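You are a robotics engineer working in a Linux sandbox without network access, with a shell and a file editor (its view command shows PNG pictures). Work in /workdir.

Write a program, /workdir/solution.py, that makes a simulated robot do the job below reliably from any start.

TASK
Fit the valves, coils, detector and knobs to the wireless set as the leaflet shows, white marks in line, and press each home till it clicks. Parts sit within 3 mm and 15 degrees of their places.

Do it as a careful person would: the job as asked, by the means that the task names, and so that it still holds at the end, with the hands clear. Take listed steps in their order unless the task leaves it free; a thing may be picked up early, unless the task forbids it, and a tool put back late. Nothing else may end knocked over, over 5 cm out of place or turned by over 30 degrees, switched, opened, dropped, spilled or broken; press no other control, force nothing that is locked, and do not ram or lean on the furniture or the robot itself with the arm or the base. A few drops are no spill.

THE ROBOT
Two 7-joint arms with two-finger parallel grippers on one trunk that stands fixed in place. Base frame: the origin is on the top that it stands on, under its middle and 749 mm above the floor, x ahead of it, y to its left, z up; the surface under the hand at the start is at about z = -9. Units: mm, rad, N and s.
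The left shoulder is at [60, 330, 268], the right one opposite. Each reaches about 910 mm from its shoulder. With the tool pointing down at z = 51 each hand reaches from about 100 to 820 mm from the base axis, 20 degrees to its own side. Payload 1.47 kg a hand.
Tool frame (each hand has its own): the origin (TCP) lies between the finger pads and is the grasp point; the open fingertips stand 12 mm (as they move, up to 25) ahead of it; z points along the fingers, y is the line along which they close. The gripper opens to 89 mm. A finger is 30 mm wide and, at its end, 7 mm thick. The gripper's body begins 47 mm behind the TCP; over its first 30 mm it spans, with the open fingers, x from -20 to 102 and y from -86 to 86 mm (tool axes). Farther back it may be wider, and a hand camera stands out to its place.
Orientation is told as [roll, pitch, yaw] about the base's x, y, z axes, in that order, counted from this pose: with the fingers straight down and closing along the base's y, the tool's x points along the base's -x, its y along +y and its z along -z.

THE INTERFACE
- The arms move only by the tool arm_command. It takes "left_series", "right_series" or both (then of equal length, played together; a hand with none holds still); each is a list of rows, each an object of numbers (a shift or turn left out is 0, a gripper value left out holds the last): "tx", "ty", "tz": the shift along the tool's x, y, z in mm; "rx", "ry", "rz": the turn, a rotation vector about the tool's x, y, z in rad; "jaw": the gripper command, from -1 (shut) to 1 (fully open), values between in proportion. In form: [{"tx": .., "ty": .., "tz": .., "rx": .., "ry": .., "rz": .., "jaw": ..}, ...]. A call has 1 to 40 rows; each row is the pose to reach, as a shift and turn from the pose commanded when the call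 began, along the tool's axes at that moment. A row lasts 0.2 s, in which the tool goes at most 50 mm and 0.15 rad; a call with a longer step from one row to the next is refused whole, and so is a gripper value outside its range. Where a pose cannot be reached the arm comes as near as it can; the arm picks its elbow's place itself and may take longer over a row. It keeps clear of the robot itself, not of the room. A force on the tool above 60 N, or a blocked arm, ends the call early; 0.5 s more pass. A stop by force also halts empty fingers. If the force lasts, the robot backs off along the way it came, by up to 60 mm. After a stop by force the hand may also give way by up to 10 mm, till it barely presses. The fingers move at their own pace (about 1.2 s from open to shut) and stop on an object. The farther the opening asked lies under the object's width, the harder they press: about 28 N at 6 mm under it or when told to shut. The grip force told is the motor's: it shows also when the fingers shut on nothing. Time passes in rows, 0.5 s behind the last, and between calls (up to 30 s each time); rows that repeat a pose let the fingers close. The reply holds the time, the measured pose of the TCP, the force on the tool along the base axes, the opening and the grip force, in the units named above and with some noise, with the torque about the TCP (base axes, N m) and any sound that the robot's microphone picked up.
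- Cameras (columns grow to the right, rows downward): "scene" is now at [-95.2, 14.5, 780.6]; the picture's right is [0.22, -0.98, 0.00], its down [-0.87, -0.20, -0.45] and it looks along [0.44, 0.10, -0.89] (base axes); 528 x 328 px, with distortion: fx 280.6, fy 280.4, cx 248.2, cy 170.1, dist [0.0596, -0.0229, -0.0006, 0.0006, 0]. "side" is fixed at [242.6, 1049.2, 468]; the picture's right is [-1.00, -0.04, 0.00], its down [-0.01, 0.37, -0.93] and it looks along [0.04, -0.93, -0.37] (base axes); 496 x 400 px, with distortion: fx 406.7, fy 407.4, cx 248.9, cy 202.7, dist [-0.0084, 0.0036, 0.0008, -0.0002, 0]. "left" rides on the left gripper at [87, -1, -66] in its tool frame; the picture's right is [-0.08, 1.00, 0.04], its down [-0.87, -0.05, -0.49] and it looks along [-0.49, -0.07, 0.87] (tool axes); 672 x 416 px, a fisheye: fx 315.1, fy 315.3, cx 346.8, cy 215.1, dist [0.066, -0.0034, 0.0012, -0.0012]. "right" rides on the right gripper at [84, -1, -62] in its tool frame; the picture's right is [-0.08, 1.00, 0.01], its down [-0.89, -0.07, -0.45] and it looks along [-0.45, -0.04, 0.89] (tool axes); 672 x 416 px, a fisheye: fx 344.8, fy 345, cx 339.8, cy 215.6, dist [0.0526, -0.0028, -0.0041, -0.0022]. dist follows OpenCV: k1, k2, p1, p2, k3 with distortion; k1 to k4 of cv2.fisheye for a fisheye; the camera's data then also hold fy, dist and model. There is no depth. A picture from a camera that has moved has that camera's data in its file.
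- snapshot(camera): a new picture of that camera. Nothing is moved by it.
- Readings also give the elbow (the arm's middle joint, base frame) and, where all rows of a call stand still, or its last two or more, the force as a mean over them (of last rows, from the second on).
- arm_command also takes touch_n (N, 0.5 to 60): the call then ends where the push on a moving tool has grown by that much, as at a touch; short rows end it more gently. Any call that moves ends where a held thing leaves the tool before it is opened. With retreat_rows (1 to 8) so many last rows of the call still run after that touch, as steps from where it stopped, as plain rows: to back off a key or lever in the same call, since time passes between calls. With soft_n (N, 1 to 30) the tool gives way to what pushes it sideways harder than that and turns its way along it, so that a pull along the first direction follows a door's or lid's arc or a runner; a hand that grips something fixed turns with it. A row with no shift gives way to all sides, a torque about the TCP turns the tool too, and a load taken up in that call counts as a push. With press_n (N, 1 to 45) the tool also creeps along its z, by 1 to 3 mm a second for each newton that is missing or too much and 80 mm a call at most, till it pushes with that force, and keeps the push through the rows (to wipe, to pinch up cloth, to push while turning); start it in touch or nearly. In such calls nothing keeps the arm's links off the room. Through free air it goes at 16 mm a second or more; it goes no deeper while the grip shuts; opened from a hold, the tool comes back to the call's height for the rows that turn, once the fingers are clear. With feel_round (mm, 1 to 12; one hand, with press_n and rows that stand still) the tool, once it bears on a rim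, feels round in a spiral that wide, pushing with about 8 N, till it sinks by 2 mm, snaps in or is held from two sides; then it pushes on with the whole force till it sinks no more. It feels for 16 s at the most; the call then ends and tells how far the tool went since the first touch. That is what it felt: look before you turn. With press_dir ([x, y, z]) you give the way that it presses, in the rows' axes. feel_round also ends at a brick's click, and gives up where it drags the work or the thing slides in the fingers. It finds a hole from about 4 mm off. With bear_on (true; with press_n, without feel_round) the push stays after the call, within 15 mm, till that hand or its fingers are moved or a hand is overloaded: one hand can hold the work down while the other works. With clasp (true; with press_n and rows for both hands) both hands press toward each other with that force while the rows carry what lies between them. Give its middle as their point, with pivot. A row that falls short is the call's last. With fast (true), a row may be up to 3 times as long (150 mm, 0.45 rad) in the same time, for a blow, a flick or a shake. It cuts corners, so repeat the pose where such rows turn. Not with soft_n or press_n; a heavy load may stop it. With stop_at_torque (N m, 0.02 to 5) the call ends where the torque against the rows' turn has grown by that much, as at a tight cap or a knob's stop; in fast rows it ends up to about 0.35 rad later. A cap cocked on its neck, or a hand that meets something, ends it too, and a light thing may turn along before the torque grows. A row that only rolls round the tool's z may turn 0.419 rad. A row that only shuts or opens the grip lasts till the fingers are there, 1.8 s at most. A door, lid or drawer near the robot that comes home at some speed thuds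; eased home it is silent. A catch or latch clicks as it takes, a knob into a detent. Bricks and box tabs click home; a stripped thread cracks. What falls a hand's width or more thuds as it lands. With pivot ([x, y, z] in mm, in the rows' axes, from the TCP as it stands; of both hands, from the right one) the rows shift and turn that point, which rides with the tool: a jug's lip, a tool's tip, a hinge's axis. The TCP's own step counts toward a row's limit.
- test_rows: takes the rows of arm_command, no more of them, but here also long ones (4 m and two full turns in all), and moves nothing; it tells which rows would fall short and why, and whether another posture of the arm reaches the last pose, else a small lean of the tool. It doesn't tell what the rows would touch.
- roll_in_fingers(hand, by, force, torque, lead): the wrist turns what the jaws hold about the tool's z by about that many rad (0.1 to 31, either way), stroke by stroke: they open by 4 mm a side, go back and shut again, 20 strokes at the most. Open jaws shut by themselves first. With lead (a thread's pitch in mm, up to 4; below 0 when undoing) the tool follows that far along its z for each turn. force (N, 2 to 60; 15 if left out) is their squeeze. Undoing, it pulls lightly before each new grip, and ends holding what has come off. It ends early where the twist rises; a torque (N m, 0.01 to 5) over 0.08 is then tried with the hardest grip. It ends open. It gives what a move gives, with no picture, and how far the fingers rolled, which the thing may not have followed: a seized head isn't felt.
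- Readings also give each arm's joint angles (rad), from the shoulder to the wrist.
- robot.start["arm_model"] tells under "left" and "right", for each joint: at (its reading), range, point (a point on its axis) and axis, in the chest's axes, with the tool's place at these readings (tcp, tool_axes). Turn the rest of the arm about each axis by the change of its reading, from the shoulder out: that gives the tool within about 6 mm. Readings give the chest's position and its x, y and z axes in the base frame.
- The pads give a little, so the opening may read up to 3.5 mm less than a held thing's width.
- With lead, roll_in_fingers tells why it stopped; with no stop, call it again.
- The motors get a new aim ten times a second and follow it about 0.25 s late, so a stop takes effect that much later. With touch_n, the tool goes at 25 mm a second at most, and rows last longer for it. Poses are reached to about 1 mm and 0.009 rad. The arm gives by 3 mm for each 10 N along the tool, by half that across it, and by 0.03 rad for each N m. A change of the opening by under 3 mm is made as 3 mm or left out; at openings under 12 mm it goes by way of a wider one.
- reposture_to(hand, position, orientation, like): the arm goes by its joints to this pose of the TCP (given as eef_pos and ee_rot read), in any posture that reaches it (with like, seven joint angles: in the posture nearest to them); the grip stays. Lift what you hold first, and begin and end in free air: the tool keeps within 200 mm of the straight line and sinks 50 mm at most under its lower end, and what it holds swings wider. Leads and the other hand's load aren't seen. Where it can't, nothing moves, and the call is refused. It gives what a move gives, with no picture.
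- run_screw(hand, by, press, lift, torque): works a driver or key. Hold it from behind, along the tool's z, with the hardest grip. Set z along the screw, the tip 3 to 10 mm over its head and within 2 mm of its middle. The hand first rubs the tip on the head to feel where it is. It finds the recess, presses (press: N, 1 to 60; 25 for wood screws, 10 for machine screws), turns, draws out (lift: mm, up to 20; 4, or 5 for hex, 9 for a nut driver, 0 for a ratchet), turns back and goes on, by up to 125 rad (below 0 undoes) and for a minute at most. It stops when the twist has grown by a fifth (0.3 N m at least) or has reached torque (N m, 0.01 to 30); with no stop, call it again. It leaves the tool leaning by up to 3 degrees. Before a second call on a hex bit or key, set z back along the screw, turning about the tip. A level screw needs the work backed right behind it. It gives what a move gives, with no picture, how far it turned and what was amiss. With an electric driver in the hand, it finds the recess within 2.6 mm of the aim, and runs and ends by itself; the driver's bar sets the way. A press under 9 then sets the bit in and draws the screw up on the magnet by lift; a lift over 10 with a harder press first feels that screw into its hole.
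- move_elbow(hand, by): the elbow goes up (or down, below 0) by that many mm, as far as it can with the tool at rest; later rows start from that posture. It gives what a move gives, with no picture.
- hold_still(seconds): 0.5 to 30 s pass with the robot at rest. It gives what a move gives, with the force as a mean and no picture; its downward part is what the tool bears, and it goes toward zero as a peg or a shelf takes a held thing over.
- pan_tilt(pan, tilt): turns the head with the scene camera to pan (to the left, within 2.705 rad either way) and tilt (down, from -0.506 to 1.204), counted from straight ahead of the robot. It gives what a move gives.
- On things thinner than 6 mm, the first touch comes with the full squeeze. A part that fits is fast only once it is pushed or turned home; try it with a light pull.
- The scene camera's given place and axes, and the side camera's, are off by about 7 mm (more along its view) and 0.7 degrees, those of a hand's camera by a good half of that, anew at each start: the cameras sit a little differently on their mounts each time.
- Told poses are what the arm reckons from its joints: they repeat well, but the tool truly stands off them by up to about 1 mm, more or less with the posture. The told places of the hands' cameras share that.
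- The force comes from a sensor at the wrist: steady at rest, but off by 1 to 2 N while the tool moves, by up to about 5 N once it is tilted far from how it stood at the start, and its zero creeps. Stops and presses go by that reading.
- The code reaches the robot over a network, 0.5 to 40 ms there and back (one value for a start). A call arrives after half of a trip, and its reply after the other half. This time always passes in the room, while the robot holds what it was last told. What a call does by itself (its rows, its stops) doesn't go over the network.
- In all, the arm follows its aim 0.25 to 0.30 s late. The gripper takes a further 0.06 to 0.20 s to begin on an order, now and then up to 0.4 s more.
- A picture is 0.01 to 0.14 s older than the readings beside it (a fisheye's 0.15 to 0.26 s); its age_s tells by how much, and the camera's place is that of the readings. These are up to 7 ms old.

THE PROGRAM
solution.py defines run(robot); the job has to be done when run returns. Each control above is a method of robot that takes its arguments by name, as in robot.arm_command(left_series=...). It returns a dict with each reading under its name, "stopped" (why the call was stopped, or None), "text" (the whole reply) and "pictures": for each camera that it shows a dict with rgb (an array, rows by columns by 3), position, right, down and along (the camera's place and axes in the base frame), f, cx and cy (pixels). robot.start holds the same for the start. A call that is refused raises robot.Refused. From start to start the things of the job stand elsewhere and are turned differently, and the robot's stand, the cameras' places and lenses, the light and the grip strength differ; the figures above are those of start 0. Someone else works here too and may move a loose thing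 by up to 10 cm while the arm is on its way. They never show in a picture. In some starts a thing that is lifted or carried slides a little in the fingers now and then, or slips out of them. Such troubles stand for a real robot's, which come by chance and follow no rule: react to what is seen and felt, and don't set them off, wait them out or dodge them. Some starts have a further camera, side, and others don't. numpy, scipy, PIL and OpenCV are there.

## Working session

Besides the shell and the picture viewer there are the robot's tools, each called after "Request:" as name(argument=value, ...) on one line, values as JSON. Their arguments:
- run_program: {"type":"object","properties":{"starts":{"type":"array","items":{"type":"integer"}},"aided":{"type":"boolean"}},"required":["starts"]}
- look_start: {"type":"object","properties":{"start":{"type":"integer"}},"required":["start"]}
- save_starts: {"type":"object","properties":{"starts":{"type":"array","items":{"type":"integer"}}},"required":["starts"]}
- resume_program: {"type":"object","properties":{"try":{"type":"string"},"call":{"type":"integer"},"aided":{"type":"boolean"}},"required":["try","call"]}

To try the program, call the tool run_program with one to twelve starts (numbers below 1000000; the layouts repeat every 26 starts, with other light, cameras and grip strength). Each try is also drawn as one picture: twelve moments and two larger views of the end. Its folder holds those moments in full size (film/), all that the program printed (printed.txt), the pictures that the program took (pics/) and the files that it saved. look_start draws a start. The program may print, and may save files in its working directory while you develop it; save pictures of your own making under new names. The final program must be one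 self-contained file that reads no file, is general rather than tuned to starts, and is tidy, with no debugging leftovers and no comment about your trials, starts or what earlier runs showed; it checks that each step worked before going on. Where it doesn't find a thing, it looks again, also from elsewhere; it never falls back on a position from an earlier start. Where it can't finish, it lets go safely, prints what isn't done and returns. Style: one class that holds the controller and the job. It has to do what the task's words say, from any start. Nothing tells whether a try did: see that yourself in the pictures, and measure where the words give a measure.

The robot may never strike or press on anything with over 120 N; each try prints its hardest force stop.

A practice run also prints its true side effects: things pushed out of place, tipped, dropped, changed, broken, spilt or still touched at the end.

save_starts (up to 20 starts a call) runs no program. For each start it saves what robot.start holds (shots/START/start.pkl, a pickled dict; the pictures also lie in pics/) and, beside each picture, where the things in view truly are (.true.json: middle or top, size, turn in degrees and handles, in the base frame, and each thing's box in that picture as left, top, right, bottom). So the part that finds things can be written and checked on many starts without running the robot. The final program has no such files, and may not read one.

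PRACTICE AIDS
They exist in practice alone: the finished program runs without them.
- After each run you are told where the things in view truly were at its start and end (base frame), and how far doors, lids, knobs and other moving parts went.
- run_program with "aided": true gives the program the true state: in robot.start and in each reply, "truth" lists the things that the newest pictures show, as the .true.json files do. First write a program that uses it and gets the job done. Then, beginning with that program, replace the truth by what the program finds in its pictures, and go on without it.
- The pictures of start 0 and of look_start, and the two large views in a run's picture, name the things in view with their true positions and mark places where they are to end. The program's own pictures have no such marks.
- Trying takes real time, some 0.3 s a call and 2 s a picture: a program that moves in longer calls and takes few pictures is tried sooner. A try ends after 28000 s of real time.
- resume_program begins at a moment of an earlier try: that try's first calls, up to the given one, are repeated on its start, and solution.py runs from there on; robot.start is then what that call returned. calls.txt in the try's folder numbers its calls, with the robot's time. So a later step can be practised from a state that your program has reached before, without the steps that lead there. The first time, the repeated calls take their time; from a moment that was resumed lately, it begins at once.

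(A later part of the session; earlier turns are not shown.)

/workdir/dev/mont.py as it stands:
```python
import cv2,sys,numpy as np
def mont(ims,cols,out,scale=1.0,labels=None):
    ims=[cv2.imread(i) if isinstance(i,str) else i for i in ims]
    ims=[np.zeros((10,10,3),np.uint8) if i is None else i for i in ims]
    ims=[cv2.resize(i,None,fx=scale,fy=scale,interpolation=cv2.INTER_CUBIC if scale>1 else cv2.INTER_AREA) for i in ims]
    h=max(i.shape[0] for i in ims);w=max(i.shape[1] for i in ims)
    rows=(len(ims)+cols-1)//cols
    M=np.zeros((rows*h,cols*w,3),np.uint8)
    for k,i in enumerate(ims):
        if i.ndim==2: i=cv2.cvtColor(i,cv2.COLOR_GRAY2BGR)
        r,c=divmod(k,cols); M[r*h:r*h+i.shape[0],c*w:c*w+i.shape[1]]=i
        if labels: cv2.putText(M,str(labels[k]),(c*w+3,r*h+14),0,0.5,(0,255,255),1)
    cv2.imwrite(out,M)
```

```bash
cd /workdir; sed -n 140,420p src/b2_vision.py
```

```text
        tones = raw - sums[..., :3] / (sums[..., 3:] + 1e-4)
    plan.tones = tones * plan.seen[..., None]
    return plan


def template(model, pose, pitch, way, ground):
    """A model and its shadow, seen along a way on the plane z = 0: tones against a ground, and weights."""
    pieces = [(apply(pose, piece.points), piece.material) for piece in model]
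    pieces.sort(key=lambda piece: (piece[1] != "glass", piece[1] not in ("mirror", "metal"),
                                   -piece[0].mean(0) @ way))
    flats = [(points - points[:, 2:] * way / way[2])[:, 1::-1] * 3 / pitch for points, _ in pieces]
    half = (abs(np.concatenate(flats)).max(0) / 3 + 10 / pitch).astype(int) + 1
    canvas = np.zeros((*(6 * half[::-1] + 3), 4), np.float32)
    for flat, (_, material) in zip(flats, pieces):
        corners = (flat + 3 * half + 1).round().astype(np.int32)
        cv2.fillConvexPoly(canvas, cv2.convexHull(corners), (*np.subtract(TONES[material], ground), 1))
    canvas[..., 0] -= 0.8 * (1 - canvas[..., 3]) * cv2.GaussianBlur(canvas[..., 3], (0, 0), 24 / pitch)
    canvas = cv2.GaussianBlur(canvas, (0, 0), 2.2)[1::3, 1::3]
    tones, cover = canvas[..., :3], canvas[..., 3]
    rim = cv2.dilate(cover, cv2.getStructuringElement(cv2.MORPH_ELLIPSE, (int(18 / pitch) | 1,) * 2))
    weight = (cover + rim) / (cover + rim).sum()
    tones[..., 0] -= (weight * tones[..., 0]).sum()
    return tones, weight


def matches(plan, model, poses):
    """Yields the places in a plan for a model in any of the poses, best first, as (score up to 1, pose)."""
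    def swept(layer, kernel):
        return cv2.filter2D(layer, -1, kernel, borderType=cv2.BORDER_CONSTANT)

    image = cv2.GaussianBlur(np.float32(plan.tones), (0, 0), 0.6)
    squares = (image ** 2).sum(2)
    best, which = np.full(image.shape[:2], -1, np.float32), np.zeros(image.shape[:2], int)
    for index, pose in enumerate(shift(-plan.points[0, 0] * Z) @ poses):
        tones, weight = template(model, pose, plan.pitch, plan.way, plan.floor.tone)
        common = sum(swept(image[..., i], weight * tones[..., i]) for i in range(3))
        contrast = swept(squares, weight) - swept(image[..., 0], weight) ** 2
        score = 2 * common / (contrast + (weight * norm(tones) ** 2).sum())
        which[score > best], best = index, np.maximum(score, best)
    while best.max() > 0.2:
        spot = np.unravel_index(best.argmax(), best.shape)
        yield float(best[spot]), shift(plan.points[spot] * (1, 1, 0)) @ poses[which[spot]]
        best[norm(plan.points - plan.points[spot]) < 0.5 * plan.pitch * min(weight.shape)] = -1


def outline(view, model, pose, obstacles, shortest):
    """Visible points on the outlines of a model's pieces, their tangents and their pieces."""
    eye = apply(inverse(pose), view.camera[:3, 3])
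    rows = [np.zeros((0, 7))]
    for index, piece in enumerate(model):
        if not piece.edged:
            continue
        rays = piece.points - eye
        local = rays @ frame(view.camera[:3, 1] @ pose[:3, :3], rays.mean(0), 0)[:3, :3]
        flat = local[:, :2] / local[:, 2:] * view.focal
        ring = cv2.convexHull(flat.astype(np.float32), returnPoints=False)[:, 0]
        ring = np.r_[ring, ring[0]]
        arc = np.r_[0, np.cumsum(norm(np.diff(flat[ring], axis=0)))]
        if arc[-1] > shortest:
            count = int(np.clip(arc[-1] / 3, 6, 80))
            at = np.interp((np.arange(count) + 0.5) * arc[-1] / count, arc, np.arange(len(arc)))
            a, b = piece.points[ring[at.astype(int)]], piece.points[ring[at.astype(int) + 1]]
            rows.append(np.c_[a + (b - a) * (at % 1)[:, None], unit(b - a), np.full(count, index)])
    rows = np.concatenate(rows)
    rows = rows[in_frame(view, project(view, apply(pose, rows[:, :3])))]
    for index, piece in enumerate(model):
        if piece.faces is not None:
            rows = rows[(rows[:, 6] == index) | ~hidden_by(piece.faces, eye, rows[:, :3])]
    for thing in view.fingers + list(obstacles):
        rows = rows[~hidden_by(thing.faces @ pose, eye, rows[:, :3])]
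    return apply(pose, rows[:, :3]), rows[:, 3:6] @ pose[:3, :3].T, rows[:, 6].astype(int)


def edges(view, model, pose, reach, obstacles=()):
    """Where a view shows edges within reach (pixels) of a model's outline.

    For each point of the outline: how far out its edge lies, how clear that edge is, and by
    how many pixels the point goes outward for each millimetre that it is moved.
    """
    points, tangents, pieces = outline(view, model, pose, obstacles, 6 * reach)
    vague = np.array([piece.material in ("glass", "hole") for piece in model])[pieces]
    found = Record(points=points, slopes=points, gaps=0.0 * vague, clear=0.0 * vague, sharp=~vague)
    found.pieces = pieces  # DEV
    if not len(points):
        return found
    pixels = project(view, points)
    rates = (project(view, points[:, None] + 0.01 * np.eye(3)) - pixels[:, None]) / 0.01
    along = unit((tangents[:, None] @ rates)[:, 0])
    normals = along[:, ::-1] * (1, -1)
    offsets = np.arange(-reach - 2, reach + 2.1, 0.5)
    lines = pixels[:, None] + normals[:, None] * offsets[:, None]
    rgb = np.mean([sample(view.rgb, lines + side * along[:, None]) for side in (-1, 0, 1)], 0)
    tones, light, offsets = tone(rgb), rgb ** 2.2, offsets[2:-1] - 0.25
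    steps, rises = tones[:, :-3] - tones[:, 3:], light[:, :-3] - light[:, 3:]
    wanted = unit(np.array([TONES[piece.material] for piece in model]) * (0.6, 1, 1))[pieces]
    strength = np.where(vague[:, None], 0.5 * norm(steps), (steps @ wanted[..., None])[..., 0])
    peak = np.arange(len(points)), (strength / (1 + (offsets / reach) ** 2)).argmax(1)
    rise = (rises @ unit(rises[peak])[..., None])[..., 0] * (abs(offsets - offsets[peak[1], None]) < 1.8)
    share = np.maximum(rise - 0.5 * rise.max(1, keepdims=True), 1e-9)
    found.slopes, found.gaps = (rates @ normals[..., None])[..., 0], share @ offsets / share.sum(1)
    found.clear = np.clip(strength[peak] / 0.06 - 0.3, 0, 1) * (abs(found.gaps) < reach)
    return found


def twist_rows(found, pivot, axes):
    """For each edge: pixels outward for a shift along each axis, and for a turn about it."""
    return np.c_[found.slopes @ axes, np.cross(found.points - pivot, found.slopes) @ axes]


def robust_step(rows, gaps, clear, reach, spread, so_far):
    """The step that closes most gaps while the sum of all steps stays within its spread."""
    step, prior = np.zeros(len(spread)), (0.6 * reach / np.asarray(spread)) ** 2
    for width in (1.0, 0.5, 0.3, 0.3):
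        weighted = rows.T * clear / (1 + ((rows @ step - gaps) / (width * reach)) ** 2) ** 2
        step = np.linalg.solve(weighted @ rows + np.diag(prior), weighted @ gaps - prior * so_far)
    return step


def fit(views, model, pose, spread, reaches, obstacles=(), axes=np.eye(3), least=0):
    """Lays a model's outline on the edges in some views; gives the pose and the share that fits.

    spread tells how far the pose may be off: three shifts along the axes, three turns about them.
    A short outline proves little: it counts as one of at least so many points.
    """
    middle, so_far = model[0].points.mean(0), np.zeros(6)
    for reach in reaches:
        found = [edges(view, model, pose, reach, obstacles) for view in views]
        pivot = apply(pose, middle)
        rows = np.concatenate([twist_rows(some, pivot, axes) for some in found])
        gaps, clear, sharp = np.concatenate([(some.gaps, some.clear, some.sharp) for some in found], 1)
        step = robust_step(rows, gaps, clear * (0.4 + 0.6 * sharp), reach, spread, so_far)
        pose, so_far = shift(axes @ step[:3]) @ turn(axes @ step[3:], pivot) @ pose, so_far + step
    return pose, (clear * sharp * (abs(rows @ step - gaps) < 0.6 * reach)).sum() / max(sharp.sum() + 5, least)


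def settle(views, model, pose, obstacles):
    """Fits a thing that rests as in a pose, but may be shifted and turned."""
    return fit(views, model, pose, (8, 8, 0.05, 5e-4, 5e-4, 0.3), (11, 7, 4, 3, 2), obstacles)


def settle_askew(views, part, pose, floor, obstacles):
    """As settle, unless the views plainly show that the part leans or lies on something."""
    best, middle = settle(views, part.model, pose, obstacles), apply(pose, part.middle)
    nearer = views[0].camera[:3, 3] - middle
    to_beat = best[1] + 0.1
    for lift, lean in itertools.product((2, 13), np.r_[[0 * Z], 0.3 * heading(circle(5))]):
        guess = shift(lift * nearer / nearer[2]) @ turn(lean, middle) @ pose
        found = fit(views, part.model, guess, (6, 6, 6, 0.15, 0.15, 0.2), (9, 6, 4, 3, 2), obstacles)
        if found[1] > to_beat and -2.5 < apply(found[0], part.hull)[:, 2].min() - floor.height < 30:
            best, to_beat = found, found[1]
    return best


def pose_in_hand(view, part, grip):
    """A held part's pose, close to its grip unless it has plainly slid or swung, and the share that fits."""
    was, pads = view.tool @ grip, (tip_ahead(part.grips.width) - 8) * Z
    sight = frame(view.tool[:3, 1], apply(was, part.middle) - view.camera[:3, 3], 0)
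    best = fit([view], part.model, was, (0.25, 0.5, 0.01, 0.001, 0.001, 0.002), (6, 4, 4),
               axes=sight[:3, :3], least=90)
    first = best[1]  # DEV
    to_beat = max(best[1] + 0.25, 0.7 if part.name == "tuning knob" else 0.6)
    slides = np.r_[grid((0, -6, 6), (0, -6, 6, -12), (0, -0.25, 0.25, -0.5, 0.5), [0]),
                   grid([0], (0, 6), (0, -0.2, 0.2), (-0.15, 0.15))]
    for x, z, swing, skew in slides if best[1] < 0.7 else ():
        guess = view.tool @ shift((x, 0, z)) @ turn(swing * Y + skew * np.cross(grip[:3, 2], Y), pads) @ grip
        pose, share = fit([view], part.model, guess, (1.5, 0.5, 1.5, 0.02, 0.05, 0.02), (12, 8, 5, 4),
                          axes=view.tool[:3, :3], least=90)
        share -= np.dot((0.01, 0.15), apart(pose, was, part.grips.waist * Z))
        if share > to_beat:
            best, to_beat = (pose, share), share
    print("in hand", first, "SLID" * bool(to_beat > max(first + 0.25, 0.7 if part.name == 'tuning knob' else 0.6)), to_beat)  # DEV
    return best


def calibrate(views, mounts, deck, scale, reaches):
    """Fits the deck's pose, the set's scale and the cameras' mounts to views of the set."""
    spread = np.r_[20, 20, 20, 1e-5, 1e-5, 0.1, 0.05, np.tile([3, 3, 3, 0.006, 0.006, 0.006], 2),
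                   np.full(3 * len(views), 0.5)]
    so_far, mounts = np.zeros(len(spread)), dict(mounts)
    for reach in reaches:
        model, rows, found = scaled(set_model(), scale), [], []
        for index, view in enumerate(views):
            own, mount = slice(19 + 3 * index, 22 + 3 * index), 7 + 6 * HANDS.index(view.hand)
            view.camera = shift(so_far[own]) @ view.tool @ mounts[view.hand]
            found.append(edges(view, model, deck, reach))
            block = np.zeros((len(found[-1].gaps), len(spread)))
            block[:, :6] = twist_rows(found[-1], deck[:3, 3], np.eye(3))
            block[:, 6] = (found[-1].slopes * (found[-1].points - deck[:3, 3])).sum(1)
            block[:, mount:mount + 6] = -twist_rows(found[-1], view.camera[:3, 3], view.camera[:3, :3])
            block[:, own] = -found[-1].slopes
            rows.append(block)
        gaps, clear = np.concatenate([(some.gaps, some.clear) for some in found], 1)
        step = robust_step(np.concatenate(rows), gaps, clear, reach, spread, so_far)
        deck, scale = shift(step[:3]) @ turn(step[3:6], deck[:3, 3]) @ deck, scale * (1 + step[6])
        for hand, change in zip(HANDS, step[7:19].reshape(2, 6)):
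            mounts[hand] = mounts[hand] @ shift(change[:3]) @ turn(change[3:])
        so_far += step
    return mounts, deck, scale, np.mean(clear * (abs(gaps) < 1.2))


def has_colour(views, piece, pose):
    """Whether the hue of a strongly coloured piece is to be seen at its place."""
    wanted = np.array(TONES[piece.material][1:])
    points = apply(pose, 0.8 * piece.points + 0.2 * piece.points.mean(0))[None]
    seen = [np.median(tone(sample(view.rgb, project(view, points)))[0] - view.cast, 0)[1:]
            for view in views]
    return norm(wanted) < 0.5 or (seen @ unit(wanted) / (norm(seen) + 0.03)).max() > 0.78


def mark_angle(views, part, pose, scale):
    """How far a part is turned about its axis from a pose, by its white mark, and how plainly."""
    if part.kind == "valve":
        spots, facing = grid([0], [-14.9], np.arange(13, 29, 2.5)), -Y
    else:
        spots, facing = np.r_[grid([0], [5, 7, 9], [24]), grid([0], [15.5, 18, 20.5], [6])], Z
    angles = circle(180)
    poses = pose @ turn(np.outer(angles, Z))
    whiter = unit(np.subtract(TONES["white"], TONES[part.model[0].material]))
    total, count = np.zeros(180), np.full(180, 2.0)
    for view in views:
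        eye = view.camera[:3, 3]
        lines = [apply(poses, scale * spots + x * X) for x in (0, -3, 3)]
        middle, *sides = [tone(sample(view.rgb, project(view, line))) @ whiter for line in lines]
        seen = (unit(eye - lines[0]) * (poses[:, None, :3, :3] @ facing)).sum(2) > 0.25
        seen &= in_frame(view, project(view, lines[0]))
        for faces in [finger.faces for finger in view.fingers] + [part.model[1].faces @ inverse(pose)]:
            seen &= ~hidden_by(faces, eye, lines[0].reshape(-1, 3)).reshape(seen.shape)
        total += (seen * (middle - np.maximum(*sides))).sum(1)
        count += seen.sum(1)
    return angles[(total / count).argmax()], (total / count).max()


def shows_hole(view, pose):
    """Whether the foot of a knob in this pose has a dark hole in its middle."""
    rings = apply(pose, lathe([(1.5, 0), (7, 0)])).reshape(2, -1, 3)
    middle, rim = tone(sample(view.rgb, project(view, rings)))[..., 0]
    print("hole", np.percentile(rim, 30) - middle.min())  # DEV
    return np.percentile(rim, 30) - middle.min() > 0.25


def shared_features(views):
    """The places of print and other patterns that two of the views show."""
    sift, matcher = cv2.SIFT_create(1200, contrastThreshold=0.02), cv2.BFMatcher(crossCheck=True)
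    seen, places = [], []
    for view in views:
        grey = np.uint8(np.clip(view.rgb.mean(2) * 150 / np.exp(view.cast[0] / 0.9), 0, 255))
        keys, looks = sift.detectAndCompute(grey, np.uint8(uncovered(view, [], 4)))
        if len(keys) > 1:
            seen.append((view.camera[:3, 3], rays_through(view, cv2.KeyPoint_convert(keys)), looks))
    for (eye, rays, looks), (other_eye, other_rays, other_looks) in itertools.combinations(seen, 2):
        i, j = np.array([(m.queryIdx, m.trainIdx) for m in matcher.match(looks, other_looks)]).T
        across = np.cross(rays[i], other_rays[j])
        depth = (np.cross(other_eye - eye, other_rays[j]) * across).sum(1) / (norm(across) ** 2 + 1e-9)
        meet = (abs(unit(across) @ (other_eye - eye)) < 1.5) & (norm(across) > 0.15) & (depth > 80)
        places.append(eye + rays[i][meet] * depth[meet, None])
    return np.concatenate(places)


def leaflet_shape(features, table):
    """The wedge that the leaflet's stand fills, from the features that lie on its leaning board."""
    points, lean = features[abs(features[:, 2] - table - 165) < 135] - table * Z, np.tan(deg(30))
    backs = heading(circle(720))
    depths = np.round((backs @ points.T - lean * points[:, 2]) / 5)
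    counts = [np.unique(row, return_counts=True) for row in depths]
    best = np.argmax([count.max(initial=0) for _, count in counts])
    if counts[best][1].max(initial=0) < 40:
        return None
    depth = counts[best][0][counts[best][1].argmax()]
    stand = frame(backs[best], Z, table * Z)
    board = points[abs(depths[best] - depth) <= 1] @ stand[:3, :3]
    board = board[abs(board[:, 0] - np.percentile(board[:, 0], (2, 98)).mean()) < 240]
    left, right = np.sort(board[:, 0])[[8, -9]]
    width = max(right - left + 32, 750 - (right - left))
    wedge = [(x, y, z) for x in (-width / 2, width / 2)
             for y, z in ((0, 0), (300 * lean, 300), (205, 300), (205, 0))]
    return apply(stand @ shift(((left + right) / 2, np.median(board[:, 1] - lean * board[:, 2]), 0)), wedge)
```

```bash
cd /workdir; cp solution.py bak/final4.py; rm -rf bak/s5; cp -r src bak/s5; grep -c "DEV" solution.py; python3 -c "import ast;ast.parse(open('solution.py').read())"; grep -n "print(" solution.py
```

```text
0
2027:            print(f"The job is not done: {trouble}.")
2031:                print(f"The {part.name} is not fitted: {part.trouble}.")
```

Request:
run_program(starts=[484,485,486,487,488,489,490,491,492,493])

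```text
start 484: the program ran to its end; ended at 1197 s after 782 calls; force stops 0; side effects: none; picture: runs/038_start484/film.png
truly, at the start (base frame, mm): 
truly, at the end (base frame, mm): wireless set middle [318.0, 98.0, 33.0], turned -95.0 degrees; green valve middle [354.0, 27.0, 100.0], turned -96.0 degrees; red valve middle [367.0, 149.0, 100.0], turned -93.0 degrees; blue valve middle [349.0, -34.0, 100.0], turned -94.0 degrees; yellow valve middle [360.0, 88.0, 100.0], turned -96.0 degrees; orange coil middle [373.0, 218.0, 101.0], turned -95.0 degrees; purple coil middle [294.0, 225.0, 95.0], turned -95.0 degrees; crystal detector middle [287.0, 157.0, 82.0], turned -95.0 degrees; tuning knob middle [268.0, -27.0, 72.0], turned -94.0 degrees; small knob middle [274.0, 30.0, 72.0], turned 48.0 degrees; tuning knob middle [279.0, 88.0, 72.0], turned -93.0 degrees

start 485: the program ran to its end; ended at 1459 s after 933 calls; force stops 0; side effects: none; picture: runs/038_start485/film.png
truly, at the start (base frame, mm): wireless set middle [332.0, -179.0, 40.0], turned -51.0 degrees; green valve middle [609.0, -299.0, 14.0], turned 128.0 degrees; red valve middle [411.0, -560.0, 14.0], turned 21.0 degrees; blue valve middle [298.0, -437.0, 14.0], turned -140.0 degrees; yellow valve middle [559.0, -523.0, 14.0], turned 153.0 degrees; orange coil middle [122.0, -40.0, 5.0], turned -117.0 degrees; purple coil middle [46.0, 107.0, 5.0], turned -76.0 degrees; crystal detector middle [94.0, -189.0, 6.0], turned -82.0 degrees; tuning knob middle [134.0, 213.0, 9.0], turned -25.0 degrees; small knob middle [429.0, -97.0, 9.0], turned 58.0 degrees; tuning knob middle [249.0, 215.0, 9.0], turned -43.0 degrees; leaflet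 middle [568.0, 26.0, 138.0], turned -48.0 degrees; valve block middle [502.0, -388.0, 2.0], turned -52.0 degrees; coil block middle [188.0, 60.0, 7.0], turned -46.0 degrees
truly, at the end (base frame, mm): wireless set middle [332.0, -179.0, 40.0], turned -51.0 degrees; green valve middle [413.0, -206.0, 111.0], turned -51.0 degrees; red valve middle [331.0, -104.0, 111.0], turned -51.0 degrees; blue valve middle [454.0, -257.0, 111.0], turned -51.0 degrees; yellow valve middle [372.0, -155.0, 111.0], turned -52.0 degrees; orange coil middle [286.0, -47.0, 112.0], turned 129.0 degrees; purple coil middle [219.0, -100.0, 106.0], turned -51.0 degrees; crystal detector middle [265.0, -157.0, 92.0], turned -51.0 degrees; tuning knob middle [387.0, -312.0, 81.0], turned -50.0 degrees; small knob middle [348.0, -264.0, 81.0], turned 0.0 degrees; tuning knob middle [310.0, -216.0, 81.0], turned -51.0 degrees

start 486: the program ran to its end; ended at 1299 s after 853 calls; force stops 0; side effects: none; picture: runs/038_start486/film.png
truly, at the start (base frame, mm): wireless set middle [307.0, 5.0, 40.0], turned 79.0 degrees; green valve middle [314.0, -368.0, 20.0], turned -88.0 degrees; red valve middle [142.0, -185.0, 14.0], turned 88.0 degrees; blue valve middle [472.0, -178.0, 14.0], turned -119.0 degrees; yellow valve middle [497.0, -292.0, 14.0], turned 42.0 degrees; orange coil middle [431.0, 413.0, 6.0], turned -176.0 degrees; purple coil middle [497.0, -18.0, 7.0], turned 47.0 degrees; crystal detector middle [231.0, 282.0, 7.0], turned -78.0 degrees; tuning knob middle [572.0, 346.0, 10.0], turned -110.0 degrees; small knob middle [535.0, 231.0, 10.0], turned -29.0 degrees; tuning knob middle [303.0, 500.0, 10.0], turned 23.0 degrees; coil block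 middle [418.0, 260.0, 8.0], turned -84.0 degrees; valve block middle [333.0, -276.0, 4.0], turned -104.0 degrees; leaflet middle [674.0, -43.0, 125.0], turned -91.0 degrees
truly, at the end (base frame, mm): wireless set middle [307.0, 5.0, 40.0], turned 79.0 degrees; green valve middle [277.0, 81.0, 108.0], turned 78.0 degrees; red valve middle [253.0, -43.0, 108.0], turned 80.0 degrees; blue valve middle [289.0, 143.0, 108.0], turned 79.0 degrees; yellow valve middle [265.0, 19.0, 108.0], turned 79.0 degrees; orange coil middle [239.0, -111.0, 109.0], turned 79.0 degrees; purple coil middle [319.0, -126.0, 103.0], turned -101.0 degrees; crystal detector middle [332.0, -58.0, 90.0], turned 79.0 degrees; tuning knob middle [348.0, 12.0, 79.0], turned 80.0 degrees; small knob middle [359.0, 70.0, 79.0], turned -43.0 degrees; tuning knob middle [370.0, 127.0, 79.0], turned 81.0 degrees

start 487: the program ran to its end; ended at 1372 s after 905 calls; force stops 0; side effects: none; picture: runs/038_start487/film.png
truly, at the start (base frame, mm): wireless set middle [223.0, -38.0, 35.0], turned -104.0 degrees; green valve middle [455.0, -67.0, 12.0], turned -17.0 degrees; red valve middle [425.0, -263.0, 17.0], turned 28.0 degrees; blue valve middle [174.0, -397.0, 12.0], turned 92.0 degrees; yellow valve middle [560.0, -212.0, 12.0], turned -46.0 degrees; orange coil middle [421.0, 198.0, 5.0], turned -16.0 degrees; purple coil middle [419.0, 50.0, 5.0], turned -111.0 degrees; crystal detector middle [83.0, 221.0, 5.0], turned -5.0 degrees; tuning knob middle [410.0, 335.0, 8.0], turned -176.0 degrees; small knob middle [148.0, 304.0, 8.0], turned 72.0 degrees; tuning knob middle [304.0, 348.0, 8.0], turned 72.0 degrees; coil block middle [309.0, 235.0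, 6.0], turned -53.0 degrees; leaflet middle [597.0, 59.0, 130.0], turned -81.0 degrees; valve block middle [348.0, -316.0, 2.0], turned -76.0 degrees
truly, at the end (base frame, mm): wireless set middle [223.0, -38.0, 35.0], turned -104.0 degrees; green valve middle [248.0, -109.0, 98.0], turned -105.0 degrees; red valve middle [275.0, 3.0, 98.0], turned -104.0 degrees; blue valve middle [234.0, -165.0, 98.0], turned -103.0 degrees; yellow valve middle [261.0, -53.0, 98.0], turned -103.0 degrees; orange coil middle [290.0, 66.0, 99.0], turned -103.0 degrees; purple coil middle [218.0, 83.0, 93.0], turned -103.0 degrees; crystal detector middle [148.0, 276.0, 5.0], turned -2.0 degrees; tuning knob middle [185.0, -42.0, 71.0], turned -115.0 degrees; small knob middle [173.0, -95.0, 71.0], turned 58.0 degrees; tuning knob middle [160.0, -147.0, 71.0], turned -103.0 degrees
The crystal detector is not fitted: it is nowhere to be seen.

start 488: the program ran to its end; ended at 1147 s after 734 calls; force stops 0; side effects: none; picture: runs/038_start488/film.png
truly, at the start (base frame, mm): wireless set middle [384.0, -34.0, 37.0], turned 99.0 degrees; green valve middle [268.0, -421.0, 13.0], turned -139.0 degrees; red valve middle [458.0, -438.0, 13.0], turned 83.0 degrees; blue valve middle [122.0, -152.0, 13.0], turned 138.0 degrees; yellow valve middle [169.0, -218.0, 13.0], turned 114.0 degrees; orange coil middle [280.0, 427.0, 4.0], turned -152.0 degrees; purple coil middle [87.0, 104.0, 4.0], turned 136.0 degrees; crystal detector middle [282.0, 321.0, 5.0], turned -2.0 degrees; tuning knob middle [186.0, 417.0, 8.0], turned -150.0 degrees; small knob middle [425.0, 272.0, 8.0], turned -18.0 degrees; tuning knob middle [377.0, 348.0, 8.0],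 turned 171.0 degrees; coil block middle [292.0, 231.0, 6.0], turned -83.0 degrees; leaflet middle [612.0, 17.0, 119.0], turned -85.0 degrees; valve block middle [380.0, -318.0, 2.0], turned -100.0 degrees
truly, at the end (base frame, mm): wireless set middle [384.0, -34.0, 37.0], turned 99.0 degrees; green valve middle [330.0, 25.0, 104.0], turned 98.0 degrees; red valve middle [350.0, -96.0, 104.0], turned 100.0 degrees; blue valve middle [320.0, 87.0, 104.0], turned 100.0 degrees; yellow valve middle [340.0, -35.0, 104.0], turned 99.0 degrees; orange coil middle [361.0, -164.0, 105.0], turned -81.0 degrees; purple coil middle [439.0, -151.0, 99.0], turned 100.0 degrees; crystal detector middle [428.0, -84.0, 86.0], turned 99.0 degrees; tuning knob middle [400.0, 100.0, 75.0], turned 100.0 degrees; small knob middle [410.0, 43.0, 75.0], turned -17.0 degrees; tuning knob middle [419.0, -14.0, 75.0], turned 99.0 degrees

start 489: the program ran to its end; ended at 1285 s after 842 calls; force stops 0; side effects: none; picture: runs/038_start489/film.png
truly, at the start (base frame, mm): wireless set middle [201.0, -62.0, 43.0], turned -87.0 degrees; green valve middle [372.0, -164.0, 17.0], turned -8.0 degrees; red valve middle [395.0, -26.0, 16.0], turned 134.0 degrees; blue valve middle [470.0, -275.0, 16.0], turned -30.0 degrees; yellow valve middle [235.0, -479.0, 17.0], turned 64.0 degrees; orange coil middle [374.0, 303.0, 8.0], turned 82.0 degrees; purple coil middle [96.0, 212.0, 8.0], turned -139.0 degrees; crystal detector middle [422.0, 173.0, 8.0], turned 124.0 degrees; tuning knob middle [202.0, 313.0, 11.0], turned 105.0 degrees; small knob middle [341.0, 122.0, 11.0], turned 150.0 degrees; tuning knob middle [261.0, 441.0, 11.0], turned -120.0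 degrees; leaflet middle [612.0, -60.0, 123.0], turned -87.0 degrees; valve block middle [324.0, -335.0, 5.0], turned -82.0 degrees; coil block middle [283.0, 209.0, 41.0], turned 97.0 degrees
truly, at the end (base frame, mm): wireless set middle [201.0, -62.0, 43.0], turned -87.0 degrees; green valve middle [251.0, -132.0, 114.0], turned -88.0 degrees; red valve middle [244.0, -1.0, 114.0], turned -86.0 degrees; blue valve middle [254.0, -197.0, 114.0], turned -87.0 degrees; yellow valve middle [247.0, -66.0, 114.0], turned -87.0 degrees; orange coil middle [241.0, 73.0, 115.0], turned 92.0 degrees; purple coil middle [156.0, 69.0, 109.0], turned 93.0 degrees; crystal detector middle [160.0, -5.0, 95.0], turned -87.0 degrees; tuning knob middle [161.0, -79.0, 84.0], turned -87.0 degrees; small knob middle [164.0, -140.0, 84.0], turned 153.0 degrees; tuning knob middle [167.0, -202.0, 84.0], turned -88.0 degrees

start 490: the program ran to its end; ended at 1183 s after 748 calls; force stops 1, the hardest at 60 N; side effects: none; picture: runs/038_start490/film.png
truly, at the start (base frame, mm): wireless set middle [276.0, -97.0, 38.0], turned -94.0 degrees; green valve middle [431.0, -400.0, 12.0], turned -37.0 degrees; red valve middle [438.0, -271.0, 12.0], turned -59.0 degrees; blue valve middle [37.0, -435.0, 12.0], turned 118.0 degrees; yellow valve middle [277.0, -522.0, 12.0], turned -46.0 degrees; orange coil middle [477.0, 268.0, 3.0], turned -99.0 degrees; purple coil middle [111.0, -123.0, 3.0], turned -90.0 degrees; crystal detector middle [424.0, 365.0, 4.0], turned 107.0 degrees; tuning knob middle [102.0, 114.0, 7.0], turned 140.0 degrees; small knob middle [349.0, 293.0, 7.0], turned 100.0 degrees; tuning knob middle [180.0, 211.0, 7.0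], turned 177.0 degrees; leaflet middle [612.0, -68.0, 136.0], turned -95.0 degrees; coil block middle [325.0, 153.0, 5.0], turned -93.0 degrees; valve block middle [284.0, -391.0, 0.0], turned -93.0 degrees
truly, at the end (base frame, mm): wireless set middle [276.0, -97.0, 38.0], turned -94.0 degrees; green valve middle [318.0, -172.0, 110.0], turned -95.0 degrees; red valve middle [326.0, -40.0, 110.0], turned -93.0 degrees; blue valve middle [313.0, -238.0, 110.0], turned -93.0 degrees; yellow valve middle [322.0, -106.0, 109.0], turned -94.0 degrees; orange coil middle [331.0, 33.0, 110.0], turned -94.0 degrees; purple coil middle [246.0, 39.0, 104.0], turned -94.0 degrees; crystal detector middle [241.0, -35.0, 91.0], turned -94.0 degrees; tuning knob middle [226.0, -232.0, 79.0], turned -94.0 degrees; small knob middle [230.0, -170.0, 79.0], turned 100.0 degrees; tuning knob middle [234.0, -109.0, 79.0], turned -94.0 degrees

start 491: the program ran to its end; ended at 1277 s after 800 calls; force stops 0; side effects: none; picture: runs/038_start491/film.png
truly, at the start (base frame, mm): 
truly, at the end (base frame, mm): wireless set middle [324.0, -45.0, 35.0], turned -91.0 degrees; green valve middle [366.0, -112.0, 100.0], turned -91.0 degrees; red valve middle [367.0, 9.0, 100.0], turned -90.0 degrees; blue valve middle [365.0, -171.0, 100.0], turned -90.0 degrees; yellow valve middle [367.0, -51.0, 100.0], turned -92.0 degrees; orange coil middle [369.0, 76.0, 101.0], turned -91.0 degrees; purple coil middle [291.0, 77.0, 95.0], turned -91.0 degrees; crystal detector middle [290.0, 10.0, 83.0], turned 89.0 degrees; tuning knob middle [287.0, -58.0, 72.0], turned -91.0 degrees; small knob middle [287.0, -114.0, 72.0], turned -151.0 degrees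; tuning knob middle [286.0, -170.0, 72.0], turned -90.0 degrees

start 492: the program ran to its end; ended at 1134 s after 757 calls; force stops 0; side effects: none; picture: runs/038_start492/film.png
truly, at the start (base frame, mm): wireless set middle [231.0, -51.0, 38.0], turned 78.0 degrees; green valve middle [389.0, -237.0, 14.0], turned -82.0 degrees; red valve middle [402.0, -148.0, 15.0], turned -62.0 degrees; blue valve middle [335.0, -332.0, 14.0], turned -48.0 degrees; yellow valve middle [339.0, -490.0, 14.0], turned -155.0 degrees; orange coil middle [214.0, 436.0, 7.0], turned -26.0 degrees; purple coil middle [398.0, -38.0, 7.0], turned 140.0 degrees; crystal detector middle [464.0, 99.0, 7.0], turned -177.0 degrees; tuning knob middle [428.0, 340.0, 10.0], turned 10.0 degrees; small knob middle [65.0, 236.0, 10.0], turned 44.0 degrees; tuning knob middle [282.0, 364.0, 10.0], turned -49.0 degrees; coil block middle [351.0, 192.0, 8.0], turned -102.0 degrees; leaflet middle [603.0, -83.0, 130.0], turned -101.0 degrees; valve block middle [203.0, -347.0, 4.0], turned 89.0 degrees
truly, at the end (base frame, mm): wireless set middle [231.0, -51.0, 38.0], turned 78.0 degrees; green valve middle [204.0, 22.0, 103.0], turned 78.0 degrees; red valve middle [179.0, -95.0, 103.0], turned 79.0 degrees; blue valve middle [216.0, 81.0, 103.0], turned 77.0 degrees; yellow valve middle [192.0, -36.0, 103.0], turned 78.0 degrees; orange coil middle [164.0, -160.0, 104.0], turned -102.0 degrees; purple coil middle [240.0, -176.0, 98.0], turned -102.0 degrees; crystal detector middle [254.0, -111.0, 86.0], turned 78.0 degrees; tuning knob middle [270.0, -45.0, 75.0], turned 79.0 degrees; small knob middle [281.0, 10.0, 75.0], turned 30.0 degrees; tuning knob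 middle [293.0, 64.0, 75.0], turned 76.0 degrees

start 493: the program ran to its end; ended at 1366 s after 878 calls; force stops 0; side effects: none; picture: runs/038_start493/film.png
truly, at the start (base frame, mm): wireless set middle [349.0, 70.0, 40.0], turned 90.0 degrees; green valve middle [161.0, -189.0, 14.0], turned -138.0 degrees; red valve middle [430.0, -378.0, 14.0], turned 180.0 degrees; blue valve middle [126.0, -59.0, 14.0], turned -132.0 degrees; yellow valve middle [234.0, -366.0, 14.0], turned -69.0 degrees; orange coil middle [509.0, 367.0, 6.0], turned 125.0 degrees; purple coil middle [194.0, 120.0, 6.0], turned 88.0 degrees; crystal detector middle [200.0, 295.0, 6.0], turned -152.0 degrees; tuning knob middle [386.0, 526.0, 10.0], turned -71.0 degrees; small knob middle [473.0, 189.0, 10.0], turned 22.0 degrees; tuning knob middle [368.0, 437.0, 10.0], turned -92.0 degrees; coil block middle [361.0, 320.0, 39.0], turned -91.0 degrees; leaflet middle [610.0, 0.0, 127.0], turned -89.0 degrees; valve block middle [327.0, -224.0, 3.0], turned -91.0 degrees
truly, at the end (base frame, mm): wireless set middle [349.0, 70.0, 40.0], turned 90.0 degrees; green valve middle [304.0, 141.0, 110.0], turned 90.0 degrees; red valve middle [305.0, 12.0, 110.0], turned 90.0 degrees; blue valve middle [304.0, 205.0, 110.0], turned 89.0 degrees; yellow valve middle [304.0, 76.0, 110.0], turned 92.0 degrees; orange coil middle [304.0, -59.0, 110.0], turned 91.0 degrees; purple coil middle [387.0, -59.0, 104.0], turned 90.0 degrees; crystal detector middle [387.0, 13.0, 91.0], turned 90.0 degrees; tuning knob middle [388.0, 205.0, 80.0], turned 96.0 degrees; small knob middle [388.0, 145.0, 80.0], turned 12.0 degrees; tuning knob middle [389.0, 85.0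, 80.0], turned 90.0 degrees
```

View /workdir/runs/038_start487/film.png

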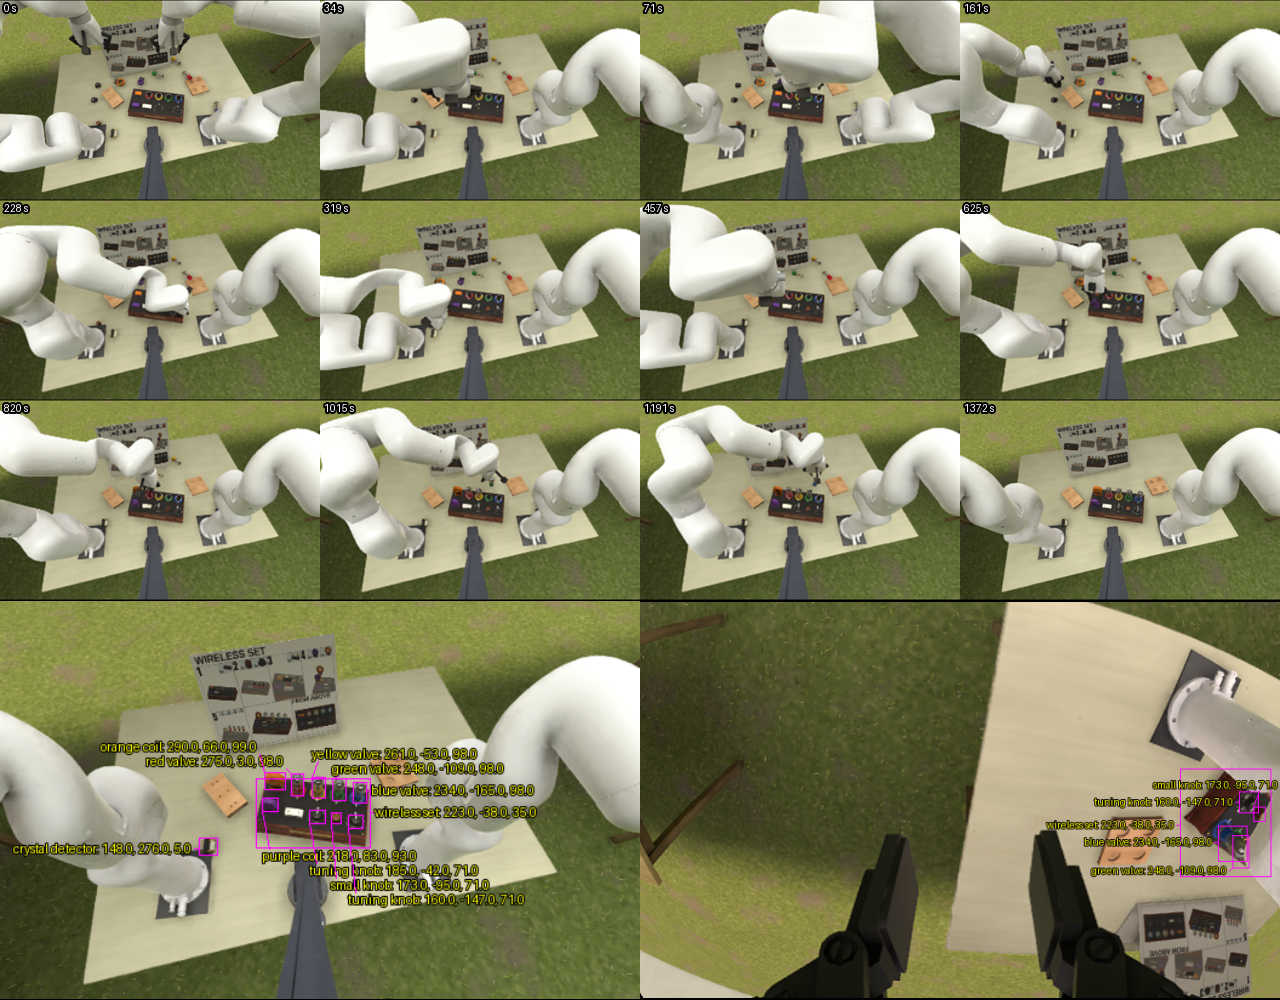

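```bash
cd /workdir/runs/038_start487; ls; ls pics | grep png | wc -l; head -30 calls.txt | cut -c1-200; grep -n "press_n" calls.txt | cut -c1-200; cat /workdir/dev/data.py
```

```text
calls.txt
film
film.png
pics
printed.txt
solution.py
183
1 0.2 s snapshot
2 0.2 s snapshot
3 1.2 s arm_command
4 2.1 s arm_command
5 4.3 s reposture_to
6 6.4 s reposture_to
7 11.2 s reposture_to
8 12.2 s hold_still
9 12.2 s snapshot
10 14.1 s reposture_to
11 15.1 s hold_still
12 15.1 s snapshot
13 17.6 s reposture_to
14 18.6 s hold_still
15 18.6 s snapshot
16 20.2 s reposture_to
17 21.3 s hold_still
18 21.3 s snapshot
19 23.0 s reposture_to
20 24.0 s hold_still
21 24.1 s snapshot
22 26.0 s reposture_to
23 27.1 s hold_still
24 27.1 s snapshot
25 29.2 s reposture_to
26 30.3 s hold_still
27 30.3 s snapshot
28 34.3 s reposture_to
29 35.3 s hold_still
30 35.3 s snapshot
import pickle,glob,sys,time,os
from core import *
from mont import mont
np.set_printoptions(precision=2,suppress=True,linewidth=200)
SURVEYS=sorted(glob.glob('/workdir/runs/009_*')+glob.glob('/workdir/runs/010_*'),key=lambda r:r[-3:])
def calls(run):
    f=open(run+'/calls.pk','rb')
    while True:
        try: yield pickle.load(f)
        except Exception: return
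def tool_of(r,h):
    P=shift(r[h+'_eef_pos']); P[:3,:3]=Rotation.from_euler('xyz',r[h+'_ee_rot']).as_matrix(); return P@FINGERS_DOWN
def load(run):
    V=[];T={};mount={}
    for i,(n,kw,r) in enumerate(calls(run)):
        if n=='tag': V[-1].tag=r; continue
        if not isinstance(r,dict): continue
        if n=='start': start=r
        for t in r.get('truth') or []:
            k=t['name']
            if k=='tuning knob' and k in T and norm(np.subtract(T[k]['centre'],t['centre']))>25: k+='2'
            T[k]=t
        if 'left_eef_pos' in r: last=r
        if n=='snapshot' and kw['camera'] in HANDS:
            h=kw['camera']; p=dict(r['pictures'][h]); p['rgb']=cv2.imdecode(p['rgb'],1); t=tool_of(last,h)
            mount.setdefault(h,inverse(t)@camera_pose(p))
            v=make_view(p,h,camera_pose(p)@inverse(mount[h]),last[h+'_gripper_width'],mount[h]); v.tag=None; v.n=i; v.reading=last; V.append(v)
    return Record(views=V,truth=T,mount=mount,start=start)
def untone(t,gain=1):
    return np.clip(np.exp(t@np.linalg.inv(TONE_AXES).T)*gain-10,0,255).astype(np.uint8)[...,::-1]
def true_pose(t): return shift(t['centre'])@turn(deg(t['yaw'])*Z)@turn(deg(t['tilt'])*X)
def true_deck(T):
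    t=T['wireless set']; s=t['size'][0]/350
    return shift([*t['centre'][:2],t['foot_top_z'][0]+66.3*s])@turn(deg(t['yaw'])*Z),s
def overlay(v,items,z=2,crop=True,obstacles=(),reach=3):
    im=cv2.resize(np.clip(v.rgb,0,255).astype(np.uint8)[...,::-1],None,fx=z,fy=z,interpolation=cv2.INTER_CUBIC); U=[]
    for model,pose in items:
        e=edges(v,model,pose,reach,obstacles); u=project(v,e.points); U.append(u)
        for p,g,c in zip(u,e.gaps,e.clear): cv2.circle(im,tuple(np.round((p+.5)*z-.5).astype(int)),1,(0,255,0) if c>.5 and abs(g)<1.2 else (0,0,255),-1)
    U=np.concatenate(U[:1] if crop==1 else U)
    if crop and len(U):
        lo=np.maximum(U.min(0)-25,0).astype(int)*z; hi=(U.max(0)+25).astype(int)*z; im=im[lo[1]:hi[1],lo[0]:hi[0]]
    return im
def loadcal(run):
    D=load(run); D.mounts,D.deck,D.scale,D.top=pickle.load(open(run+'/cal.pk','rb'))
    for v in D.views: v.camera=v.tool@D.mounts[v.hand]
    D.survey=[v for v in D.views if v.tag=='survey']; even_out(D.survey); D.table=D.deck[2,3]-DECK_HEIGHT*D.scale
    return D
from multiprocessing import Pool
cv2.setNumThreads(1)
def offline_job(D):
    st=dict(D.start); R=Record(start=st,snapshot=lambda camera:st); j=WirelessSetJob(R); j.views=[v for v in D.views if v.tag=='survey']; return j
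def cal_job(run,tags=(None,'survey','set')):
    D=load(run); j=offline_job(D); j.mount,j.deck,j.scale,j.top=pickle.load(open(run+'/cal.pk','rb')); j.table=j.deck[2,3]-DECK_HEIGHT*j.scale
    for v in D.views: v.camera=v.tool@j.mount[v.hand]
    j.views=[v for v in D.views if v.tag in tags]; even_out(j.views); j.parts=make_parts(j.scale)
    if not os.path.exists(run+'/furn.pk'): pickle.dump(j.fixed_furniture(),open(run+'/furn.pk','wb'))
    j.furniture=pickle.load(open(run+'/furn.pk','rb'))
    return D,j
import core; core.say=print; core.dump=core.keep=core.off=lambda *a:None
def true_parts(D,j):
    for p,k in zip(j.parts,['tuning knob','tuning knob2']+[p.name for p in j.parts[2:]]):
        p.pose=true_pose(D.truth[k])@shift(-p.middle); p.pose[2,3]+=j.table-apply(p.pose,p.hull)[:,2].min()
    j.furniture+=[obstacle('block',apply(true_pose(t),box(0,np.array(t['size'])))) for k,t in D.truth.items() if 'block' in k]
def dumps(run):
    f=open(run+'/dump.pk','rb')
    while True:
        try: yield pickle.load(f)
        except Exception: return
def rundir(s): return sorted(glob.glob(f'/workdir/runs/{s}' if '_' in str(s) else f'/workdir/runs/*_start{s}'))[-1]
def restore(run,n,at=None):
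    """job as it was at the last keep before call n, with the readings of call `at` (default n)"""
    run=rundir(run); k=[d for d in dumps(run) if d[0]=='keep' and d[1]<=n][-1]; last=None
    for i,(nm,kw,r) in enumerate(calls(run)):
        if i==0: st=r
        if isinstance(r,dict) and 'left_eef_pos' in r: last=r
        if i>=(at or n): break
    j=WirelessSetJob(Record(start=st,snapshot=lambda camera:st)); s=dict(k[3]); P=s.pop('parts'); j.__dict__.update(s); j.reading=last
    j.parts=make_parts(j.scale)
    for p,q in zip(j.parts,P): p.__dict__.update(q)
    return j,j.parts[k[2]]
def view_at(run,n,j):
    for i,(nm,kw,r) in enumerate(calls(rundir(run))):
        if isinstance(r,dict) and 'left_eef_pos' in r: last=r
        if i==n:
            h=kw['camera']; p=dict(r['pictures'][h]); p['rgb']=cv2.imdecode(p['rgb'],1)
            v=make_view(p,h,camera_pose(p)@inverse(j.told_mount[h]),last[h+'_gripper_width'],j.mount[h]); v.truth=r.get('truth'); return v
def nearest(j,hand,q,b=None):
    a=j.arms[hand]; b=j.balls_now(hand) if b is None else b; T,pl,ax=forward(a,np.array(q)[None]); m,r,_=link_balls(pl,ax)
    M=np.r_[apply(T[0],b[:,:3]),m[0]]; R=np.r_[b[:,3],r]; o=[]
    for t in j.obstacles(hand):
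        d=distance_to(t.faces,M)-R
        if t.name==hand: d[-4:]=999
        o.append((round(float(d.min())),t.name,int(d.argmin())-len(b)))
    return sorted(o)[:3]
def survey_job(run):
    """job of a full run, with its survey views"""
    n=[d for d in dumps(rundir(run)) if d[0]=='keep'][0][1]; j,p=restore(run,n); j.views=[]
    for i,(nm,kw,r) in enumerate(calls(rundir(run))):
        if isinstance(r,dict) and 'left_eef_pos' in r: last=r
        if i>=n: break
        if nm=='snapshot' and i>2:
            h=kw['camera']; p=dict(r['pictures'][h]); p['rgb']=cv2.imdecode(p['rgb'],1)
            j.views.append(make_view(p,h,camera_pose(p)@inverse(j.told_mount[h]),last[h+'_gripper_width'],j.mount[h]))
    even_out(j.views); return j
def plan_image(j):
    pl=plan_view(j.views,(-60,-700),(900,700),j.table+10,2)
    im=np.ascontiguousarray(untone(pl.tones+tone([150,150,150]))[::-1,::-1])
    def px(p): return tuple(int(v) for v in ((700-p[1])/2,(900-p[0])/2))
    for o in j.obstacles('left'): cv2.polylines(im,[cv2.convexHull(np.array([px(p) for p in o.points]))],True,(0,255,255),1)
    return im
def state(start,n,at=None):
    r=rundir(start).split('/')[-1]; j,p=restore(r,n,at); f=f'/tmp/plan_{r}.pk'
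    if not os.path.exists(f):
        J=survey_job(r); J.find_all([],J.covers()); J.plan.views=J.plan.worth=None; pickle.dump((J.plan,plan_image(J)),open(f,'wb'))
    j.plan,j.image=pickle.load(open(f,'rb')); return j,p
```

```bash
cd /workdir/runs/038_start487; awk '$2>290 && $2<560' calls.txt | awk '{printf "%s:%s:%s  ",$1,$2,substr($4,1,4)}' | fold -w 220; echo; ls pics | grep png | sed -n 40,100p | tr '\n' ' '; cat pics/$(ls pics | grep json | sed -n 50p)
```

```text
189:291.7:arm_  190:292.8:arm_  191:293.9:arm_  192:295.1:arm_  193:296.2:arm_  194:297.3:arm_  195:298.4:arm_  196:299.6:arm_  197:300.5:arm_  198:301.6:arm_  199:303.1:arm_  200:305.9:repo  201:306.8:arm_  202:307.8:ho
ld  203:307.9:snap  204:310.7:repo  205:311.7:hold  206:311.7:snap  207:318.6:arm_  208:320.5:arm_  209:323.8:repo  210:326.9:arm_  211:328.4:arm_  212:331.1:arm_  213:332.6:arm_  214:340.1:arm_  215:341.1:arm_  216:342.
0:arm_  217:343.7:repo  218:344.7:hold  219:344.7:snap  220:346.2:repo  221:347.2:hold  222:347.2:snap  223:352.7:repo  224:353.8:hold  225:353.8:snap  226:355.8:repo  227:356.8:hold  228:356.8:snap  229:365.8:repo  230:
366.8:hold  231:366.8:snap  232:369.4:repo  233:370.4:hold  234:370.4:snap  235:372.9:repo  236:373.9:hold  237:373.9:snap  238:376.6:repo  239:377.7:hold  240:377.7:snap  241:379.9:repo  242:380.9:hold  243:380.9:snap  
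244:382.2:repo  245:383.2:hold  246:383.2:snap  247:387.4:repo  248:388.5:hold  249:388.5:snap  250:391.0:repo  251:394.0:repo  252:398.1:repo  253:399.1:hold  254:399.1:snap  255:401.6:repo  256:402.6:hold  257:402.6:sn
ap  258:405.1:repo  259:406.1:hold  260:406.1:snap  261:408.7:repo  262:409.7:hold  263:409.7:snap  264:413.1:repo  265:414.2:hold  266:414.2:snap  267:415.7:repo  268:416.7:hold  269:416.7:snap  270:420.7:repo  271:421.
7:hold  272:421.7:snap  273:428.6:repo  274:430.8:repo  275:433.9:repo  276:434.9:hold  277:434.9:snap  278:437.5:repo  279:438.5:hold  280:438.5:snap  281:441.8:repo  282:442.8:hold  283:442.9:snap  284:444.6:repo  285:
445.6:hold  286:445.6:snap  287:448.7:repo  288:449.7:hold  289:449.7:snap  290:451.4:repo  291:452.4:hold  292:452.4:snap  293:457.2:repo  294:458.2:hold  295:458.3:snap  296:460.9:repo  297:463.9:repo  298:465.8:repo  
299:467.6:repo  300:470.1:repo  301:471.1:hold  302:471.1:snap  303:473.6:repo  304:475.9:repo  305:478.3:repo  306:479.3:hold  307:479.3:snap  308:481.9:repo  309:482.9:hold  310:482.9:snap  311:484.8:repo  312:485.8:ho
ld  313:485.8:snap  314:488.2:repo  315:489.2:hold  316:489.2:snap  317:491.7:repo  318:492.7:hold  319:492.7:snap  320:497.2:repo  321:498.2:hold  322:498.2:snap  323:505.1:repo  324:506.1:hold  325:506.1:snap  326:507.
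5:repo  327:508.5:hold  328:508.5:snap  329:517.5:arm_  330:519.6:repo  331:521.6:repo  332:523.4:repo  333:525.8:repo  334:528.5:arm_  335:529.5:hold  336:529.5:snap  337:530.6:arm_  338:532.5:arm_  339:533.9:arm_  340:
535.4:arm_  341:536.4:hold  342:536.4:snap  343:541.2:repo  344:542.1:arm_  345:543.2:hold  346:543.2:snap  347:545.6:arm_  348:548.2:arm_  349:549.5:arm_  350:551.8:arm_  351:553.0:repo  352:554.0:hold  353:554.0:snap  
354:555.4:repo  355:556.4:hold  356:556.4:snap  
169_left.png 192_left.png 196_left.png 203_left.png 209_left.png 214_left.png 217_left.png 234_left.png 237_left.png 252_left.png 255_left.png 258_left.png 261_left.png 265_left.png 268_left.png 271_left.png 274_left.png 277_left.png 280_left.png 284_left.png 289_right.png 292_right.png 295_right.png 299_right.png 302_right.png 305_right.png 308_right.png 314_left.png 317_left.png 320_left.png 323_left.png 326_left.png 329_left.png 333_left.png 340_right.png 345_right.png 349_right.png 352_right.png 355_right.png 358_right.png 361_right.png 364_right.png 368_right.png 376_left.png 383_left.png 387_left.png 394_left.png 397_left.png 402_left.png 408_left.png 412_left.png 415_left.png 463_left.png 466_left.png 470_left.png 476_left.png 481_left.png 484_left.png 502_left.png 505_left.png 515_right.png {"position": [388.5, 359.5, 170.3], "right": [-0.7806, -0.0084, 0.6251], "down": [0.0789, 0.9906, 0.1118], "along": [-0.6202, 0.1366, -0.7725], "f": 329.5, "cx": 333.7, "cy": 201.0, "fy": 329.7, "dist": [0.0256, -0.0054, -0.0036, -0.0026], "model": "fisheye", "age_s": 0.234}
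```

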